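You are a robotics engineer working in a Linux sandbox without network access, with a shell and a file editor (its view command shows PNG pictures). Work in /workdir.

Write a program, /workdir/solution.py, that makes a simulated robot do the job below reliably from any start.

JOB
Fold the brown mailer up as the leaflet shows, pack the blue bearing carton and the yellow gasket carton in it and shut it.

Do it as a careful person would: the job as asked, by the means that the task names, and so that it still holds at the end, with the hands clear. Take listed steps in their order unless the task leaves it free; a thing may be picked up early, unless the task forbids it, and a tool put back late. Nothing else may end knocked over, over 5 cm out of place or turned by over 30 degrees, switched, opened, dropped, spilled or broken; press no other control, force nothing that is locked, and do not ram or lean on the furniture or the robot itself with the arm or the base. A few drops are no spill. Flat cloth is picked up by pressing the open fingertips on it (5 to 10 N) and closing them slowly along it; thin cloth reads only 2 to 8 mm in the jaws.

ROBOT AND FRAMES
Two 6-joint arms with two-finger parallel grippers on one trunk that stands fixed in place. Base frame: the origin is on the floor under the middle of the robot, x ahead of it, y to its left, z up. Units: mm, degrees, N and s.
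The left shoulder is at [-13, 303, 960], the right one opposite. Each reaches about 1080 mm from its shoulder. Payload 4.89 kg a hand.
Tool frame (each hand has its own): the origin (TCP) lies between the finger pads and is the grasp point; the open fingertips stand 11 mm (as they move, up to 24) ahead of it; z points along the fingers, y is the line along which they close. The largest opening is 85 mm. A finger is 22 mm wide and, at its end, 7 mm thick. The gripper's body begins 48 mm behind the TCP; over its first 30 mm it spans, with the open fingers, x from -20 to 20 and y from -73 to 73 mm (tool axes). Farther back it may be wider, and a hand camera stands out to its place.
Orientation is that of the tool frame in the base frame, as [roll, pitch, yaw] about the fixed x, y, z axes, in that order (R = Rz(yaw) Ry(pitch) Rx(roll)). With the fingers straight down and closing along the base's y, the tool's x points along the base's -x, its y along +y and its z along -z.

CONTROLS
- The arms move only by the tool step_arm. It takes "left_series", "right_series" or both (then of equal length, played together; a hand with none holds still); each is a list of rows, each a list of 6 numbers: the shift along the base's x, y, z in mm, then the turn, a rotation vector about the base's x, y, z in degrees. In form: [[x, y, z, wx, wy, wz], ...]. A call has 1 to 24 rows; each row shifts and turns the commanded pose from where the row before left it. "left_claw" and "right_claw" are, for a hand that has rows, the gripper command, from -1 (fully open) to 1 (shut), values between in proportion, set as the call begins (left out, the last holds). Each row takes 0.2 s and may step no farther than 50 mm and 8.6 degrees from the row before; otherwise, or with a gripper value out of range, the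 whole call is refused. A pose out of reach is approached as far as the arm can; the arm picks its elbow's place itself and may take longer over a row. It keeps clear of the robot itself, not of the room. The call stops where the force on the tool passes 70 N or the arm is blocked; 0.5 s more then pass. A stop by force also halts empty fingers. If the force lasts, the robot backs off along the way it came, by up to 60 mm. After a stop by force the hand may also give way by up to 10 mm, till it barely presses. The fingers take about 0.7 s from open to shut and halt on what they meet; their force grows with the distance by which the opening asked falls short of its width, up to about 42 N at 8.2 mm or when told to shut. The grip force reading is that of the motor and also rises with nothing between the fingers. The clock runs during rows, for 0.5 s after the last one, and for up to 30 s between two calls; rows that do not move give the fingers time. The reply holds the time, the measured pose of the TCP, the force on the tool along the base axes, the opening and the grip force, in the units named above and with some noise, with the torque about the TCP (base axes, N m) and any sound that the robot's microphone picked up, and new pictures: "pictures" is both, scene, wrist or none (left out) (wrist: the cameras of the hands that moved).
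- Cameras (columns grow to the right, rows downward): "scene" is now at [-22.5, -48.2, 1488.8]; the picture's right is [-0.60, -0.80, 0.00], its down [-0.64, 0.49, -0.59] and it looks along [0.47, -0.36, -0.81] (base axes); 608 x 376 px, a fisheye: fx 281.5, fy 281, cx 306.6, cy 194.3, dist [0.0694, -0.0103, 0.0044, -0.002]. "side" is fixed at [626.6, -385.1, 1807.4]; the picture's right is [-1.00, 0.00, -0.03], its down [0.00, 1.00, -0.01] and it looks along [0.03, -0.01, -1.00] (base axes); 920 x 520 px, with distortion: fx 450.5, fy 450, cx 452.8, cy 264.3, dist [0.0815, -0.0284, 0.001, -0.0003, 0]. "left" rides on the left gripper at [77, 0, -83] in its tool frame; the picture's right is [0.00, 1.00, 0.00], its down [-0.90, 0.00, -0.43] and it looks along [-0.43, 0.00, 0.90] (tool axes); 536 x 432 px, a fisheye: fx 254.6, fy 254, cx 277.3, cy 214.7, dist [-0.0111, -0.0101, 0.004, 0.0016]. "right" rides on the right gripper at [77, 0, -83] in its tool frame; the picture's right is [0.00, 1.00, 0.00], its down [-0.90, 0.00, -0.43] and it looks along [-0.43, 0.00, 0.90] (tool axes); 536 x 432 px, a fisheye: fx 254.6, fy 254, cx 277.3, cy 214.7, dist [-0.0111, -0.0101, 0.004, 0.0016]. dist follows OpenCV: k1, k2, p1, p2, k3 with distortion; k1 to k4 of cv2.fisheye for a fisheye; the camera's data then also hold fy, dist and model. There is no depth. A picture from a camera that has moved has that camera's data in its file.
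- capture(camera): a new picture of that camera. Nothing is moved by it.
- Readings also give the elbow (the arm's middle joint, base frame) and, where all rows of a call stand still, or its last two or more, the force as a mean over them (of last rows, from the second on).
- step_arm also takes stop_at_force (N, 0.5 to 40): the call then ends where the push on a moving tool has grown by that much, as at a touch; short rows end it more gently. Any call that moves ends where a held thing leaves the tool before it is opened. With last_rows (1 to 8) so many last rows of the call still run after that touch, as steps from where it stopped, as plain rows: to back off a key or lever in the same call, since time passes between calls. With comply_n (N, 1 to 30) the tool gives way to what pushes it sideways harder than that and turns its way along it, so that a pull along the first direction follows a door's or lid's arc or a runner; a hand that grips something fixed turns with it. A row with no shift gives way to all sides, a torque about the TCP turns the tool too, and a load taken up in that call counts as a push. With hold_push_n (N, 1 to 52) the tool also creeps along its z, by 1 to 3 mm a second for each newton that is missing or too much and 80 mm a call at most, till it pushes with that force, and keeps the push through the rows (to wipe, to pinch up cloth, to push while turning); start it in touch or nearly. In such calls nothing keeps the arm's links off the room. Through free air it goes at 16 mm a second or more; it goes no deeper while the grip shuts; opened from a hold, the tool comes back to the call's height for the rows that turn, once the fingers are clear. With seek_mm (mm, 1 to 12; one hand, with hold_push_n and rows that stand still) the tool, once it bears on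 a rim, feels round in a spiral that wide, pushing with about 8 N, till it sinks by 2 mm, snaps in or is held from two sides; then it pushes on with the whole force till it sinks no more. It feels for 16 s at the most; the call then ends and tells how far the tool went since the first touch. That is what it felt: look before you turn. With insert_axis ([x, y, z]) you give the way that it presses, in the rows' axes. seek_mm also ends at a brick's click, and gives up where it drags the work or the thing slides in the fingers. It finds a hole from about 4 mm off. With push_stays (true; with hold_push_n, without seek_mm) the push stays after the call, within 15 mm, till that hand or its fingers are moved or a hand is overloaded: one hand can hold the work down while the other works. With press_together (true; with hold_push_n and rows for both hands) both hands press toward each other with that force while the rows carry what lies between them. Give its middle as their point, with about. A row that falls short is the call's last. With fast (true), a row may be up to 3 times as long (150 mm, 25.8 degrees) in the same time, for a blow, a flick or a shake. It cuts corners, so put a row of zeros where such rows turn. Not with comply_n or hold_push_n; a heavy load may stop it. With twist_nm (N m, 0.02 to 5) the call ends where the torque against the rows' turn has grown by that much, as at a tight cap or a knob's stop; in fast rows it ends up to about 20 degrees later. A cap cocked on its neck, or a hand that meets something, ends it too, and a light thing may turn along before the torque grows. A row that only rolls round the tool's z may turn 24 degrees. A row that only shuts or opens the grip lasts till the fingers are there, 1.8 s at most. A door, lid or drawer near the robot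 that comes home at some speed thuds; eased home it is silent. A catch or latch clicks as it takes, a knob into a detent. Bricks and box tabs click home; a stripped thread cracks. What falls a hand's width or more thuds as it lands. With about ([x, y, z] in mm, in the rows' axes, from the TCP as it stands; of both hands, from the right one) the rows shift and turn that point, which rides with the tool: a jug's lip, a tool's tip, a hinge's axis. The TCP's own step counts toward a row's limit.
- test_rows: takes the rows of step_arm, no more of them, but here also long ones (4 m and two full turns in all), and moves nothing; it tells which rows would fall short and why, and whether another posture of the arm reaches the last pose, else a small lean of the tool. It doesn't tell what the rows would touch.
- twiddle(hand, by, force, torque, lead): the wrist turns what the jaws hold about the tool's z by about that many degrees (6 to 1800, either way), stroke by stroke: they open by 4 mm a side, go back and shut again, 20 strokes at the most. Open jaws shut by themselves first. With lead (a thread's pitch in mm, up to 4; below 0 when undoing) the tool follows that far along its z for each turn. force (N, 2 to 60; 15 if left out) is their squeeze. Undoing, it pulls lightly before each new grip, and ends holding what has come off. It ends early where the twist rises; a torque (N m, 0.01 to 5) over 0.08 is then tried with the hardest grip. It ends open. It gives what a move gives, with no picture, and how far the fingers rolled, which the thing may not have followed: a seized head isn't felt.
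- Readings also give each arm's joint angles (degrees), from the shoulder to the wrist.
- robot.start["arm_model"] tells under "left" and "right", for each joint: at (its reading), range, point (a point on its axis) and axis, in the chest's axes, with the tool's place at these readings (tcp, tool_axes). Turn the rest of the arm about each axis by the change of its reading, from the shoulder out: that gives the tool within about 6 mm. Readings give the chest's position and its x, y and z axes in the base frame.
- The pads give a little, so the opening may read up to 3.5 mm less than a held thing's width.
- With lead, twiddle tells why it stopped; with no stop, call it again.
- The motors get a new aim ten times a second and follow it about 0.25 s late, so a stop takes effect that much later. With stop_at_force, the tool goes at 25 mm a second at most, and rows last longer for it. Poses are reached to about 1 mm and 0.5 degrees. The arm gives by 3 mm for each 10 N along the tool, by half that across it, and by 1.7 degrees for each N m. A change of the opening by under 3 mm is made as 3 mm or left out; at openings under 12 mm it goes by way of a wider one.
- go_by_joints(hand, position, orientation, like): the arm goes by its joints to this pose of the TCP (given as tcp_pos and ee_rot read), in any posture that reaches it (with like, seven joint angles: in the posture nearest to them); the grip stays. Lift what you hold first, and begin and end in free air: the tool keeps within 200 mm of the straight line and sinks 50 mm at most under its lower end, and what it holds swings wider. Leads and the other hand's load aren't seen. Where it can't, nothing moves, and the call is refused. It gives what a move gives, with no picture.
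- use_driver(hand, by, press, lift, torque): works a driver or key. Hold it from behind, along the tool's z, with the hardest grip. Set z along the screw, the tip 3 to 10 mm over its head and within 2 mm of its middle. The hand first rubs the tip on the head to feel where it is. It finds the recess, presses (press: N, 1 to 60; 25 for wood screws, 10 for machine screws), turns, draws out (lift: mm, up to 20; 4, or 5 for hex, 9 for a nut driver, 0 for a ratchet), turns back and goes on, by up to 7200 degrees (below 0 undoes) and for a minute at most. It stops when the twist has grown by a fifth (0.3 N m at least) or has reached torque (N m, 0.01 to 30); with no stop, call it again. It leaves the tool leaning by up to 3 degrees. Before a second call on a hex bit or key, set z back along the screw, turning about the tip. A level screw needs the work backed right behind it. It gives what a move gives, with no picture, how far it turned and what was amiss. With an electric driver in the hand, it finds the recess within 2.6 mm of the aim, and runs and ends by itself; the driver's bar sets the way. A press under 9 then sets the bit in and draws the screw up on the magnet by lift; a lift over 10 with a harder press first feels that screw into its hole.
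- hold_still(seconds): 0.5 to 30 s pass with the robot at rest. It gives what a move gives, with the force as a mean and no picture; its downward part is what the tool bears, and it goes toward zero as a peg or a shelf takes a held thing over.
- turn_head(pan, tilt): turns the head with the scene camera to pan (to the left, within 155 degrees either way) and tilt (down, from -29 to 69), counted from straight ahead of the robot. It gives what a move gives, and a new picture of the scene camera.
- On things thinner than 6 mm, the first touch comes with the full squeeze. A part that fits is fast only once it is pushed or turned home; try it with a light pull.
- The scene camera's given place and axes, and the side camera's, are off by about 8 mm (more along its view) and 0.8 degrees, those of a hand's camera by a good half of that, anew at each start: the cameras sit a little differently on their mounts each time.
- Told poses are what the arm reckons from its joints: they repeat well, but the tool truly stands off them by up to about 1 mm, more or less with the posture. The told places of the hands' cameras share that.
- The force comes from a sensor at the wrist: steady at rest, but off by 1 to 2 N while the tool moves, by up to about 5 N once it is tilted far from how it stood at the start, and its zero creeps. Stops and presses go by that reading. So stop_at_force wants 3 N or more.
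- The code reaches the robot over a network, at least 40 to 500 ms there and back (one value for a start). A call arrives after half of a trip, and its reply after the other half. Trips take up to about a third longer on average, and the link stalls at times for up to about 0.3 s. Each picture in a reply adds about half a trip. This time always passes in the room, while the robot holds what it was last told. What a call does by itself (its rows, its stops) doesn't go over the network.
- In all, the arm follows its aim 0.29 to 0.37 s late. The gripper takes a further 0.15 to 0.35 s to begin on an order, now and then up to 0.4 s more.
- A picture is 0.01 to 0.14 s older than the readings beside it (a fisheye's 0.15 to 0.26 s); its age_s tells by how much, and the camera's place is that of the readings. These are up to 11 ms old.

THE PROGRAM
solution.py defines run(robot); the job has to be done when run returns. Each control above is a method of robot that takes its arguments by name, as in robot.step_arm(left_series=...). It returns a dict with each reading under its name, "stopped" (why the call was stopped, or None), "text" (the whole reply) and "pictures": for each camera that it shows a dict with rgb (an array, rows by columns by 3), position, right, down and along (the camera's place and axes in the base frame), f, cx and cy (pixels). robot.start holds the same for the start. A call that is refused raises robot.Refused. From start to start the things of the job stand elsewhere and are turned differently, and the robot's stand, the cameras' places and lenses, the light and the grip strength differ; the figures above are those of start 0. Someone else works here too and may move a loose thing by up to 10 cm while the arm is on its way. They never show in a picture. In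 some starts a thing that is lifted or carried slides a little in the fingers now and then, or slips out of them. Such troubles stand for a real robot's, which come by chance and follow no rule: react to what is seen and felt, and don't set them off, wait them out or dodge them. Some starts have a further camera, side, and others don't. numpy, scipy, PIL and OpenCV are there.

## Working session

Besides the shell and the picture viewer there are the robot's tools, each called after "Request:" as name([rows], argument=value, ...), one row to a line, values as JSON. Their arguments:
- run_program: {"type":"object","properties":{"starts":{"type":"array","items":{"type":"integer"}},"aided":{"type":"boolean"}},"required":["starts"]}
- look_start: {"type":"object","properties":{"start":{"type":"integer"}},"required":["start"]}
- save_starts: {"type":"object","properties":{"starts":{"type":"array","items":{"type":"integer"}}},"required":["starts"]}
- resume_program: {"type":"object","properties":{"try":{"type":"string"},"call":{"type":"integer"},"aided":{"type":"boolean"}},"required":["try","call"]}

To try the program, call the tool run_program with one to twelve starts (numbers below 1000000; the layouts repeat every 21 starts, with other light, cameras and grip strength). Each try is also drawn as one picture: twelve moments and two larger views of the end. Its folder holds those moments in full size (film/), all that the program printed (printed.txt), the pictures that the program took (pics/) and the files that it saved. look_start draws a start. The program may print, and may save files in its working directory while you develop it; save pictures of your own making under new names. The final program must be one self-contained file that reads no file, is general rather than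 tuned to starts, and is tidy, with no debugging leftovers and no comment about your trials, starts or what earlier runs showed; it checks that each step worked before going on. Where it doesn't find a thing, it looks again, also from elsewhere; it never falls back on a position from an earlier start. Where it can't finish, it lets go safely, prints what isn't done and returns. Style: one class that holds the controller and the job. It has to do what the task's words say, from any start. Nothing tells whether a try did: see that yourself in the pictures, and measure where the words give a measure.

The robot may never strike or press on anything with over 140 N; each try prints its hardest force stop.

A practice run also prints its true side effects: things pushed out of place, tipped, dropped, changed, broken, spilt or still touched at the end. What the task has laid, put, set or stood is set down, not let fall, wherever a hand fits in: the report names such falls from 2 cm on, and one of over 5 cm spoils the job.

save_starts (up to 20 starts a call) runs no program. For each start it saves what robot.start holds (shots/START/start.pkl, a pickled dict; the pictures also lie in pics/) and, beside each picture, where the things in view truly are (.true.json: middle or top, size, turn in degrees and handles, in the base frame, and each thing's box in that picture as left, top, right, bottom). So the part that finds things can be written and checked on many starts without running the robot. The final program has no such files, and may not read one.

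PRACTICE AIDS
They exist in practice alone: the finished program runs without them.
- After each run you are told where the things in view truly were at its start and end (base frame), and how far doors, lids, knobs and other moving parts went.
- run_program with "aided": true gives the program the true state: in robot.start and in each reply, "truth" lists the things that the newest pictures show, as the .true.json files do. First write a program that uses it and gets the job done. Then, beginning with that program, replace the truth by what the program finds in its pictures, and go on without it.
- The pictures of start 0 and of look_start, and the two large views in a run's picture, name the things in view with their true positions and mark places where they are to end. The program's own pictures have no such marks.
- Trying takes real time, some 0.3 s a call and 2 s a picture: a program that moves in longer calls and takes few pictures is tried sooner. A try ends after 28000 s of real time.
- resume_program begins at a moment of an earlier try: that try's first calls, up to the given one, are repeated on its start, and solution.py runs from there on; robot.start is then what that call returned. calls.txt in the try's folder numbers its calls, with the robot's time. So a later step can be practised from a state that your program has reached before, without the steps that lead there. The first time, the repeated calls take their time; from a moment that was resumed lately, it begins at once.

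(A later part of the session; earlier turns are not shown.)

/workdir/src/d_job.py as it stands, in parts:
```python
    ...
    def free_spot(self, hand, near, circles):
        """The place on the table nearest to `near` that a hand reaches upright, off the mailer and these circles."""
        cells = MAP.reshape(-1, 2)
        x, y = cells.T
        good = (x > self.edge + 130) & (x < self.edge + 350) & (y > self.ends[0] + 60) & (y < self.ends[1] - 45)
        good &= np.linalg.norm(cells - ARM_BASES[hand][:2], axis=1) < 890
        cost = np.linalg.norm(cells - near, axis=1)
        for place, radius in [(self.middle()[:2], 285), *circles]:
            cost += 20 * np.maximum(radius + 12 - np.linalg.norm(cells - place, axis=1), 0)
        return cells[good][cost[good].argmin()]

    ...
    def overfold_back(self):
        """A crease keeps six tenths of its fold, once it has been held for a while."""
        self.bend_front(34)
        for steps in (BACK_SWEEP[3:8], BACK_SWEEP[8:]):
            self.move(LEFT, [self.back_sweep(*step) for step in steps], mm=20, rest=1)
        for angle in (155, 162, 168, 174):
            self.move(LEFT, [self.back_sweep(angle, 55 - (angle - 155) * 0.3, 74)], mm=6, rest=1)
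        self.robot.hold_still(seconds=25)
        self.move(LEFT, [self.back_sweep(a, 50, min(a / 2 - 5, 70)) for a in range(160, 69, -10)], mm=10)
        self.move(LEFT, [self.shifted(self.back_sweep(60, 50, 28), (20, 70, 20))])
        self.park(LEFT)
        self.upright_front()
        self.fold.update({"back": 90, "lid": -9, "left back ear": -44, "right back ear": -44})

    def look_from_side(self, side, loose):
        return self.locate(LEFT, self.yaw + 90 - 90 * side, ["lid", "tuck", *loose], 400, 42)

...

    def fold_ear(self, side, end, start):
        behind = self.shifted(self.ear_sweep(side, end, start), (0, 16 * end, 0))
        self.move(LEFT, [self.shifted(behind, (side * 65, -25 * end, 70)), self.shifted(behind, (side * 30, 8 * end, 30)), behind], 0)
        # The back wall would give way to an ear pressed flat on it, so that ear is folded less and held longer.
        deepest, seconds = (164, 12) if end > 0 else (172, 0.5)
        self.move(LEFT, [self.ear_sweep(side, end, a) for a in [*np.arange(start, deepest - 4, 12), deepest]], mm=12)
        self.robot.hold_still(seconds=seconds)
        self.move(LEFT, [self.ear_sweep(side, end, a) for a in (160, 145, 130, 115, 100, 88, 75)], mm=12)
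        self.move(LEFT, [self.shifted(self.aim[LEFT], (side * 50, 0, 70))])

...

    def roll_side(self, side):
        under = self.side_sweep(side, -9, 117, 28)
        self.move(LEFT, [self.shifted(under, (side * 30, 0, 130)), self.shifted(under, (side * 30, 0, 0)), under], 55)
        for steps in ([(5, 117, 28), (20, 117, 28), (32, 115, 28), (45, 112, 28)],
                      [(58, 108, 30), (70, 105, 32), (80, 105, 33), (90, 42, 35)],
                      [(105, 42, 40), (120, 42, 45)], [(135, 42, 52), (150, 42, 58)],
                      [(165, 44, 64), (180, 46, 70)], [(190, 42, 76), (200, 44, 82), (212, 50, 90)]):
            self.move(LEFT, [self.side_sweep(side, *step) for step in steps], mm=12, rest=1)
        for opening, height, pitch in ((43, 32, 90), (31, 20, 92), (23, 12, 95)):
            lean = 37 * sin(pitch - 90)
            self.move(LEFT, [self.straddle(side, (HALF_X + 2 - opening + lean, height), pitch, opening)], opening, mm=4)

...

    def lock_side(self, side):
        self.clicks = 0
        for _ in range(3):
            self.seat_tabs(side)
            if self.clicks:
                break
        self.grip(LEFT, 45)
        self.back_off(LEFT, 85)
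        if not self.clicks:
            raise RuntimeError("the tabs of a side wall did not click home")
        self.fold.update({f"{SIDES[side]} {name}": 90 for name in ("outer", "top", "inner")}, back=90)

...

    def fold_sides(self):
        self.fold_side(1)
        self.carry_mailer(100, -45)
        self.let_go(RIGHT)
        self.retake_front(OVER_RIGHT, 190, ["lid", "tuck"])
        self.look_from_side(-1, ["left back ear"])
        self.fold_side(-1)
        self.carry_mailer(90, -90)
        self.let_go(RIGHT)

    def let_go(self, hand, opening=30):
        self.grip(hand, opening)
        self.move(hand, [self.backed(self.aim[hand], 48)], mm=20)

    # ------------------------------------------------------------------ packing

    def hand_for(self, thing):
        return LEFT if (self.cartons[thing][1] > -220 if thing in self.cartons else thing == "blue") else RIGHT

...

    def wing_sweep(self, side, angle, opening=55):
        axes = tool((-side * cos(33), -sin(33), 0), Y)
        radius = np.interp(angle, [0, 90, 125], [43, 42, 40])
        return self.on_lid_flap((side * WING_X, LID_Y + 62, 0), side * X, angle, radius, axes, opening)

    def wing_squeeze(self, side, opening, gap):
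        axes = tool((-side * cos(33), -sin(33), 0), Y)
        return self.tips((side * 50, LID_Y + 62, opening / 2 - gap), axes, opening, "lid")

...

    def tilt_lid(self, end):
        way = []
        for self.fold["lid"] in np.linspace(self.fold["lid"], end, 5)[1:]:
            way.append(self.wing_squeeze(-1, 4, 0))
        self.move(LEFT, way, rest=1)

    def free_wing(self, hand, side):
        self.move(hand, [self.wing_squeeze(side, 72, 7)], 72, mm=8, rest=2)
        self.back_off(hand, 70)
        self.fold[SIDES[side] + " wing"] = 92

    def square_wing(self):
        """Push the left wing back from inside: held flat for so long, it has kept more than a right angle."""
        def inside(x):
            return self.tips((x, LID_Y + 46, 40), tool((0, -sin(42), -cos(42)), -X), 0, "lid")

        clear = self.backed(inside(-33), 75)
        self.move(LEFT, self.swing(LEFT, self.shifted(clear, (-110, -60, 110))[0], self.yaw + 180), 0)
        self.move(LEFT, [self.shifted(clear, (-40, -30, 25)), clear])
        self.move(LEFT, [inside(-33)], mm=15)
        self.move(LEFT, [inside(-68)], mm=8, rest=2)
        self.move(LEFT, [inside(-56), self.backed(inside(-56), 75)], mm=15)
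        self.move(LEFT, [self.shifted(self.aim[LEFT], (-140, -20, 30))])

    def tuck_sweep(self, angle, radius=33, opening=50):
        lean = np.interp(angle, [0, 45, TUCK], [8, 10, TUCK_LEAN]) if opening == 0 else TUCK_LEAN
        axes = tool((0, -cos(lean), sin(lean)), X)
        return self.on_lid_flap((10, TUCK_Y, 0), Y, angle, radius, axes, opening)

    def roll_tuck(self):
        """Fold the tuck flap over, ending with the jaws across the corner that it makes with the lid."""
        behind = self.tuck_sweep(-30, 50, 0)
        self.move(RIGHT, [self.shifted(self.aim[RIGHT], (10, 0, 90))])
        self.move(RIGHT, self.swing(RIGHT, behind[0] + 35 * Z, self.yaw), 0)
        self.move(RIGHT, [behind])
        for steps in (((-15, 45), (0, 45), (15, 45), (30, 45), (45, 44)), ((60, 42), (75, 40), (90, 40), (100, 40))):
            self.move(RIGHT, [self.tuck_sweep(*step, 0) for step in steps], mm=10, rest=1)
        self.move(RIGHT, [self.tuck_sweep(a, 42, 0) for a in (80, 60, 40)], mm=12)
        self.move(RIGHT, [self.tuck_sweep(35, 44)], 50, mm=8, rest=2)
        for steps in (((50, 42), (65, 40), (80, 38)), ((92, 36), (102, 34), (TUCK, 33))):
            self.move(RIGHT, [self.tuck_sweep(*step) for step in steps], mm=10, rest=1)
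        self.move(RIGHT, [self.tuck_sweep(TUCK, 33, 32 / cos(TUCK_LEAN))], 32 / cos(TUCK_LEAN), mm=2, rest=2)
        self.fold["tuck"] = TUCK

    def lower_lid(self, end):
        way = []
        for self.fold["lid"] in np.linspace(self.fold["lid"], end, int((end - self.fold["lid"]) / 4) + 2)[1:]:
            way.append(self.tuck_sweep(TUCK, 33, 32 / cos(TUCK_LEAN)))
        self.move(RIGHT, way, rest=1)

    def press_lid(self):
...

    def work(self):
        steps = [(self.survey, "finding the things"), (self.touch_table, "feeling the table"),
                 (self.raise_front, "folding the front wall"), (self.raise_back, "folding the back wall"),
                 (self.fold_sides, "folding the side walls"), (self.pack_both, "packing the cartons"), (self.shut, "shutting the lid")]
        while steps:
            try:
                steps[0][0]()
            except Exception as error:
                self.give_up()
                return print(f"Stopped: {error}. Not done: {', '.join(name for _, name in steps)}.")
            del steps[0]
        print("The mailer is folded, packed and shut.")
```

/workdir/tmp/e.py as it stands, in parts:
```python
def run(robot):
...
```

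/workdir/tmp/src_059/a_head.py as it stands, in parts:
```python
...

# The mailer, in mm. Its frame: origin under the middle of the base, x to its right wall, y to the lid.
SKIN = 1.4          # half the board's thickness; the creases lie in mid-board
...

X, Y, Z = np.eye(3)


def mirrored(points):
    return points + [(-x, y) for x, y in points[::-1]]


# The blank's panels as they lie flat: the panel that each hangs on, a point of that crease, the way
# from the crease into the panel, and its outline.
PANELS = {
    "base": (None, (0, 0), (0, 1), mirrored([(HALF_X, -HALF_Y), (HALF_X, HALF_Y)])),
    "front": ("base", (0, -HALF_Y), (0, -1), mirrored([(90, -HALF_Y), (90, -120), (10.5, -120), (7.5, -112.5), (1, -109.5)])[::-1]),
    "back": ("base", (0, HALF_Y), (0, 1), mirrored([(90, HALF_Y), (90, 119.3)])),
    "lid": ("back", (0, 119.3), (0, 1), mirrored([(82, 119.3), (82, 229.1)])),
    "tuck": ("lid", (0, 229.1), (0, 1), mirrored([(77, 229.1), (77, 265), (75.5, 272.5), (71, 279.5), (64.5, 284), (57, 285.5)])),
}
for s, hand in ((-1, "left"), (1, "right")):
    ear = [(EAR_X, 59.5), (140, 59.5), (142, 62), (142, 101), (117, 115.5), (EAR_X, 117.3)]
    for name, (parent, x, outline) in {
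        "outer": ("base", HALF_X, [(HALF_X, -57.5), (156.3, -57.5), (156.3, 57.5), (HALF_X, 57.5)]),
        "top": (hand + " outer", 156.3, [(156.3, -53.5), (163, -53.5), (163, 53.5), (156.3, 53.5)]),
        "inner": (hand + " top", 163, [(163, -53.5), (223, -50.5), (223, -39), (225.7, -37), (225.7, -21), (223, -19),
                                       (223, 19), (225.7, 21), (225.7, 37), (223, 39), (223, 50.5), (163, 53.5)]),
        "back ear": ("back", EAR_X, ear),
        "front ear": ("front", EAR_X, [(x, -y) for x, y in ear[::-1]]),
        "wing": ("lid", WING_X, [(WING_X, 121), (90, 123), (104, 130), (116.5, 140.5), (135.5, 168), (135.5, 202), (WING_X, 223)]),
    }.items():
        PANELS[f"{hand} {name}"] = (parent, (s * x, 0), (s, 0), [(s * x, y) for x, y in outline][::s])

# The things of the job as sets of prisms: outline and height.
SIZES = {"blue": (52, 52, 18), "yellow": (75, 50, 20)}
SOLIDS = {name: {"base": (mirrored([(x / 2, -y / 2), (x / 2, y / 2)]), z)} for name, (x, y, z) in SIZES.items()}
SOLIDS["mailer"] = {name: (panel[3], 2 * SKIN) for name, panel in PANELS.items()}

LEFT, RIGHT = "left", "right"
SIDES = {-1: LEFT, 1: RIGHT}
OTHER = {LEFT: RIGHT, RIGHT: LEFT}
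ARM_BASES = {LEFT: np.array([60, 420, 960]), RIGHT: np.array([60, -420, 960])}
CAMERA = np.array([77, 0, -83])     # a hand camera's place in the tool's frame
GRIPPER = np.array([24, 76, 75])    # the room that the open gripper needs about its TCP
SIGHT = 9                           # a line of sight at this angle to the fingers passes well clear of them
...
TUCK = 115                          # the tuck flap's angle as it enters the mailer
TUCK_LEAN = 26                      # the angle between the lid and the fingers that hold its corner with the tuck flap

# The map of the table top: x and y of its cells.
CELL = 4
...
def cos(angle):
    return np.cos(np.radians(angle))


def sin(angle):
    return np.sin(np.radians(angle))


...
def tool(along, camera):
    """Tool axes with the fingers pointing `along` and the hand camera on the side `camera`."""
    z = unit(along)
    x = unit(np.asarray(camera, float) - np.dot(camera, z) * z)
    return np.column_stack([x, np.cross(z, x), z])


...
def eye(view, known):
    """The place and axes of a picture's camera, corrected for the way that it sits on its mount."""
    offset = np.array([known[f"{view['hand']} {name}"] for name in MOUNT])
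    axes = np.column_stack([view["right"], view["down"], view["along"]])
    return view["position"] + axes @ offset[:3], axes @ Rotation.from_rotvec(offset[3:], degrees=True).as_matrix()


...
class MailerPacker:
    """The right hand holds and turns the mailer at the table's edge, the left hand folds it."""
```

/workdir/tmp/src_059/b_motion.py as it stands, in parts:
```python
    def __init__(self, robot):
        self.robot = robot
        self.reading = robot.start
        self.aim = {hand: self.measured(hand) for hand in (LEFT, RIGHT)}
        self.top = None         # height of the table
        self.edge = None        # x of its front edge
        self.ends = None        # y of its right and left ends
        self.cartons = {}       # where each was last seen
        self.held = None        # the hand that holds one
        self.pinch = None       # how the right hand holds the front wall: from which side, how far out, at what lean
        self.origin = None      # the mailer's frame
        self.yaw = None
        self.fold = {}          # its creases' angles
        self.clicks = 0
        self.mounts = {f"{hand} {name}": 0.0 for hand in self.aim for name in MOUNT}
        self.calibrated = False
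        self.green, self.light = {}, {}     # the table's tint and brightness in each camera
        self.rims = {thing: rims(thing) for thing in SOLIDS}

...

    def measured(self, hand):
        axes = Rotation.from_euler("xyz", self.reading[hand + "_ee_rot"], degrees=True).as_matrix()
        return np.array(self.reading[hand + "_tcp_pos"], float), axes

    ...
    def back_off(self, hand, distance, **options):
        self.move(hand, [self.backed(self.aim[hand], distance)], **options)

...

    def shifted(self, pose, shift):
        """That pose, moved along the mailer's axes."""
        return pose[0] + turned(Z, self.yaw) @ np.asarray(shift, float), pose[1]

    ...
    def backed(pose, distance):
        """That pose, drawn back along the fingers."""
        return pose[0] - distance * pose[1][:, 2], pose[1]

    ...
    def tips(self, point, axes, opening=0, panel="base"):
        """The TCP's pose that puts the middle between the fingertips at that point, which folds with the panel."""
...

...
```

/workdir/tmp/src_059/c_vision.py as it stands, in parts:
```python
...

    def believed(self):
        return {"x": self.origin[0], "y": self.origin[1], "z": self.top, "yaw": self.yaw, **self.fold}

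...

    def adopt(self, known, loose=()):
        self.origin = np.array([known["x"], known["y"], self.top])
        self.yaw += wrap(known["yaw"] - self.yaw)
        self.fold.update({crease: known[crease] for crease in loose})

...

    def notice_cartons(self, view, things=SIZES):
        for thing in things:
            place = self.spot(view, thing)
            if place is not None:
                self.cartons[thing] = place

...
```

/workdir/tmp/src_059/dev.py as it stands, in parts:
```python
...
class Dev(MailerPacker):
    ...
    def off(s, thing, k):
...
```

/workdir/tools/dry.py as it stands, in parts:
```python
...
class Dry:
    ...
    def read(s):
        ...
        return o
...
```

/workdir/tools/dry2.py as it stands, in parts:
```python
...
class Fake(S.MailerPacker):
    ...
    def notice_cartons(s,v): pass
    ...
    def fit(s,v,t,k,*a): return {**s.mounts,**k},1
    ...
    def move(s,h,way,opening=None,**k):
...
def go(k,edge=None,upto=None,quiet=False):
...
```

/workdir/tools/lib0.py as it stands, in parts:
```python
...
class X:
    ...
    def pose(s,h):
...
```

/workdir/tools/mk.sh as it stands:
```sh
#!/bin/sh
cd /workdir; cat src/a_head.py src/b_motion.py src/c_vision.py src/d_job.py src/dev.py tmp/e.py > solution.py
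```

```bash
cd /workdir && export PYTHONPATH=tools:$PYTHONPATH && rm -rf tmp/src_065 && cp -r src tmp/src_065 && cp tmp/e_full.py tmp/e.py && sh tools/mk.sh && cp solution.py tmp/sol_old.py && python3 - <<'E'
p='src/a_head.py'; s=open(p).read()
a=s.index('# The mailer, in mm.'); b=s.index('# The things of the job as sets of prisms')
s=s[:a]+'''X, Y, Z = np.eye(3)
LEFT, RIGHT = "left", "right"
SIDES = {-1: LEFT, 1: RIGHT}
OTHER = {LEFT: RIGHT, RIGHT: LEFT}

# The mailer, in mm. Its frame: origin under the middle of the base, x to its right wall, y to the lid.
SKIN = 1.4                      # half the board's thickness; the creases lie in mid-board
HALF_X, HALF_Y = 93.2, 56.5     # half the base's size
SIDE, RIM = 63.1, 6.7           # height of an outer side wall, width of the top of the double wall
EAR_X, WING_X = 89.8, 81.9      # the creases of the ears and of the lid's wings
LID_Y, TUCK_Y = 119.3, 229.1    # the creases of the lid and of its tuck flap on the flat blank


def mirrored(points):
    return points + [(-x, y) for x, y in points[::-1]]


def blank():
    """The panels as they lie flat: the panel that each hangs on, a point of that crease, the way from there into it, its outline."""
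    front = [(90, -HALF_Y), (90, -120), (10.5, -120), (7.5, -112.5), (1, -109.5)]
    tuck = [(77, TUCK_Y), (77, 265), (75.5, 272.5), (71, 279.5), (64.5, 284), (57, 285.5)]
    inner = [(163, -53.5), (223, -50.5), (223, -39), (225.7, -37), (225.7, -21), (223, -19)]
    ear = [(EAR_X, 59.5), (140, 59.5), (142, 62), (142, 101), (117, 115.5), (EAR_X, 117.3)]
    wing = [(WING_X, 121), (90, 123), (104, 130), (116.5, 140.5), (135.5, 168), (135.5, 202), (WING_X, 223)]
    panels = {
        "base": (None, (0, 0), (0, 1), mirrored([(HALF_X, -HALF_Y), (HALF_X, HALF_Y)])),
        "front": ("base", (0, -HALF_Y), (0, -1), mirrored(front)[::-1]),
        "back": ("base", (0, HALF_Y), (0, 1), mirrored([(90, HALF_Y), (90, LID_Y)])),
        "lid": ("back", (0, LID_Y), (0, 1), mirrored([(82, LID_Y), (82, TUCK_Y)])),
        "tuck": ("lid", (0, TUCK_Y), (0, 1), mirrored(tuck)),
    }
    for sign, side in SIDES.items():
        flaps = {
            "outer": ("base", HALF_X, [(HALF_X, -57.5), (156.3, -57.5), (156.3, 57.5), (HALF_X, 57.5)]),
            "top": (side + " outer", 156.3, [(156.3, -53.5), (163, -53.5), (163, 53.5), (156.3, 53.5)]),
            "inner": (side + " top", 163, inner + [(x, -y) for x, y in inner[::-1]]),
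            "back ear": ("back", EAR_X, ear),
            "front ear": ("front", EAR_X, [(x, -y) for x, y in ear[::-1]]),
            "wing": ("lid", WING_X, wing),
        }
        for name, (parent, crease, outline) in flaps.items():
            panels[f"{side} {name}"] = (parent, (sign * crease, 0), (sign, 0), [(sign * x, y) for x, y in outline][::sign])
    return panels


PANELS = blank()

'''+s[b:]
s=s.replace('''LEFT, RIGHT = "left", "right"
SIDES = {-1: LEFT, 1: RIGHT}
OTHER = {LEFT: RIGHT, RIGHT: LEFT}
ARM_BASES''','''ARM_BASES''')
s=s.replace('''that hold its corner with the tuck flap
''','''that hold its corner with the tuck flap
TUCK_GAP = 35.6                     # the opening of the jaws across that corner
''')
s=s.replace('''        self.held = None        # the hand that holds one
''','''        self.held = None        # the hand that holds one, and the width that it holds
''')
s=s.replace('''        self.clicks = 0
''','''        self.clicks = 0         # how many tabs were heard to click home
''')
s=s.replace('''        self.aim = {hand: self.measured(hand) for hand in (LEFT, RIGHT)}
''','''        self.aim = {hand: self.measured(hand) for hand in (LEFT, RIGHT)}    # the commanded poses: place and axes
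''')
open(p,'w').write(s)

p='src/d_job.py'; s=open(p).read()
s=s.replace('32 / cos(TUCK_LEAN)','TUCK_GAP')
s=s.replace('''    def tilt_lid(self, end):
        way = []
        for self.fold["lid"] in np.linspace(self.fold["lid"], end, 5)[1:]:
            way.append(self.wing_squeeze(-1, 4, 0))
        self.move(LEFT, way, rest=1)
''','''    def turn_lid(self, hand, end, pose):
        """Turn the lid to that angle by a hand that holds it at pose()."""
        way = []
        for angle in np.linspace(self.fold["lid"], end, int(abs(end - self.fold["lid"]) / 4) + 2)[1:]:
            self.fold["lid"] = angle
            way.append(pose())
        self.move(hand, way, rest=1)

    def tilt_lid(self, end):
        self.turn_lid(LEFT, end, lambda: self.wing_squeeze(-1, 4, 0))
''')
s=s.replace('''    def lower_lid(self, end):
        way = []
        for self.fold["lid"] in np.linspace(self.fold["lid"], end, int((end - self.fold["lid"]) / 4) + 2)[1:]:
            way.append(self.tuck_sweep(TUCK, 33, TUCK_GAP))
        self.move(RIGHT, way, rest=1)
''','''    def lower_lid(self, end):
        self.turn_lid(RIGHT, end, lambda: self.tuck_sweep(TUCK, 33, TUCK_GAP))
''')
s=s.replace('''        opening, way = TUCK_GAP, []
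        start = self.fold["lid"]
        for self.fold["lid"], lean in [*zip(np.linspace(start, 73, 7), np.linspace(start - TUCK_LEAN, 0, 7)), (78, 0), (84, 0), (90, 0)]:
            slant = self.fold["lid"] - lean
            tip = np.array([10, LID_Y + 83, 0]) + opening / 2 * np.array([0, sin(slant), cos(slant)])
            way.append(self.tips(tip, tool((0, -cos(slant), sin(slant)), X), opening, "lid"))
''','''        start, way = self.fold["lid"], []
        for angle, lean in [*zip(np.linspace(start, 73, 7), np.linspace(start - TUCK_LEAN, 0, 7)), (78, 0), (84, 0), (90, 0)]:
            self.fold["lid"], slant = angle, angle - lean
            tip = np.array([10, LID_Y + 83, 0]) + TUCK_GAP / 2 * np.array([0, sin(slant), cos(slant)])
            way.append(self.tips(tip, tool((0, -cos(slant), sin(slant)), X), TUCK_GAP, "lid"))
''')
doc={
'look_from_side(self, side, loose)':'Look at the mailer with the left hand, aslant from that side.',
'fold_ear(self, side, end, start)':'Sweep an ear in from the angle `start`, far enough past a right angle to stay there.',
'roll_side(self, side)':'Lift a side wall from below, roll it over the ears and close the jaws on the double wall.',
'lock_side(self, side)':'Seat a side wall\'s tabs till they are heard to click, and let go.',
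'fold_sides(self)':'Fold the right side, then the left, and turn the mailer\'s front to the robot.',
'let_go(self, hand, opening=30)':'Open the jaws and draw the hand back along its fingers.',
'hand_for(self, thing)':'The hand on the same side of the work place as a carton.',
'wing_sweep(self, side, angle, opening=55)':'The pose in which the open jaws bear on a wing that stands at that angle.',
'wing_squeeze(self, side, opening, gap)':'The pose with the jaws across a folded wing and the lid, `gap` clear of the lid\'s outside.',
'tilt_lid(self, end)':'Tilt the lid by the left hand, which pinches it through its wing.',
'free_wing(self, hand, side)':'Open the jaws wide, so that the wing springs back between them, and back off.',
'tuck_sweep(self, angle, radius=33, opening=50)':'The pose in which a finger bears on the tuck flap while it stands at that angle.',
'lower_lid(self, end)':'Lower the lid by the right hand, which holds its corner with the tuck flap.',
'work(self)':'Do the steps in their order; if one fails, let go and tell what is left.',
}
for k,v in doc.items():
    assert s.count('    def %s:\n'%k)==1,k
    s=s.replace('    def %s:\n'%k,'    def %s:\n        """%s"""\n'%(k,v))
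# let_go belongs with the motions
a=s.index('    def let_go(self'); b=s.index('    # ------------------------------------------------------------------ packing')
lg=s[a:b]; s=s[:a]+s[b:]
lg=lg.replace("self.move(hand, [self.backed(self.aim[hand], 48)], mm=20)","self.back_off(hand, 48, mm=20)")
s=s.replace('''                return print(f"Stopped: {error}. Not done: {', '.join(name for _, name in steps)}.")
''','''                print(f"Stopped: {error}. Not done: {', '.join(name for _, name in steps)}.")
                return
''')
s=s.replace('''"""A crease keeps six tenths of its fold, once it has been held for a while."""''','''"""Fold the back wall nearly flat and hold it there a while: a crease keeps only about six tenths of its fold."""''')
s=s.replace('''"""Push the left wing back from inside: held flat for so long, it has kept more than a right angle."""''','''"""Push the left wing back from inside: having served as the lid's handle, it keeps more than a right angle."""''')
open(p,'w').write(s.rstrip('\n')+'\n')
p='src/b_motion.py'; s=open(p).read()
s=s.replace('    def shifted(self, pose, shift):\n',lg+'    def shifted(self, pose, shift):\n')
s=s.replace('    def measured(self, hand):\n','    def measured(self, hand):\n        """The place and axes of a hand\'s TCP in the last reading."""\n')
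open(p,'w').write(s)
p='src/c_vision.py'; s=open(p).read()
for k,v in {'believed(self)':'The mailer\'s place and angles, as fit() takes them.','adopt(self, known, loose=())':'Take over a fitted place of the mailer, and the angles of the `loose` creases.','notice_cartons(self, view, things=SIZES)':'Note the rough places of the cartons that a picture shows.'}.items():
    s=s.replace('    def %s:\n'%k,'    def %s:\n        """%s"""\n'%(k,v))
open(p,'w').write(s)
E
cat > tools/final.sh <<'E'
#!/bin/sh
cd /workdir; python3 - <<'P'
parts=[open('src/%s.py'%n).read().strip('\n') for n in('a_head','b_motion','c_vision','d_job')]
open('solution.py','w').write('\n\n'.join(parts)+'\n\n\ndef run(robot):\n    MailerPacker(robot).work()\n')
P
E
sed -i '1s/^/\n\n/' src/dev.py; sh tools/mk.sh
python3 - <<'E'
import sys; sys.path[:0]=['/workdir','/workdir/tmp']
import solution as N, sol_old as O, numpy as np
print(list(N.PANELS)==list(O.PANELS), all(N.PANELS[k]==O.PANELS[k] for k in O.PANELS), 32/O.cos(26))
E
Q=1 timeout 550 python3 tools/dry2.py 0 14:693 2>&1 | cut -c1-200 | tail -5; sh tools/final.sh; python3 -m pyflakes solution.py 2>&1 | head; awk 'length>145' solution.py | wc -l; wc -l solution.py; python3 - <<'E'
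import re,ast
s=open('/workdir/solution.py').read(); t=ast.parse(s)
names=[n.name for n in ast.walk(t) if isinstance(n,ast.FunctionDef)]+re.findall(r'\b[A-Z][A-Z_]+\b',s)
print('used once:',sorted({n for n in names if len(re.findall(r'\b%s\b'%n,s))<2}))
E
```

```text
True True 35.60326209520604
0 edge 588 t626 l err0 jump19 gap33 margin17 r err0 jump15 gap51 margin16 ['pick blue lean0 w52', 'drag 24/24 230mm', 'pick blue lean0 w52', 'pick yellow lean0 w50']
14 edge 693 t690 l err0 jump18 gap38 margin4 r err0 jump16 gap51 margin14 ['pick blue lean0 w52', 'drag 0/0 67mm', 'drag -124/-137 0mm', 'drag 0/-14 0mm', 'drag 0/0 75mm', 'drag -14/-14 0mm', 'pick bl
python3.13: No module named pyflakes
0
1397 solution.py
used once: ['BORDER_CONSTANT', 'CC_STAT_AREA', 'INTER_LINEAR', '__init__', 'run']
```

```bash
cd /workdir && sh tools/final.sh && grep -n -i -E "truth|pickle|open\(|Dev\b|debug" solution.py; tail -5 solution.py; cp solution.py tmp/final_1.py; rm -rf tmp/src_066; cp -r src tmp/src_066
```

```text
        print("The mailer is folded, packed and shut.")


def run(robot):
    MailerPacker(robot).work()
```

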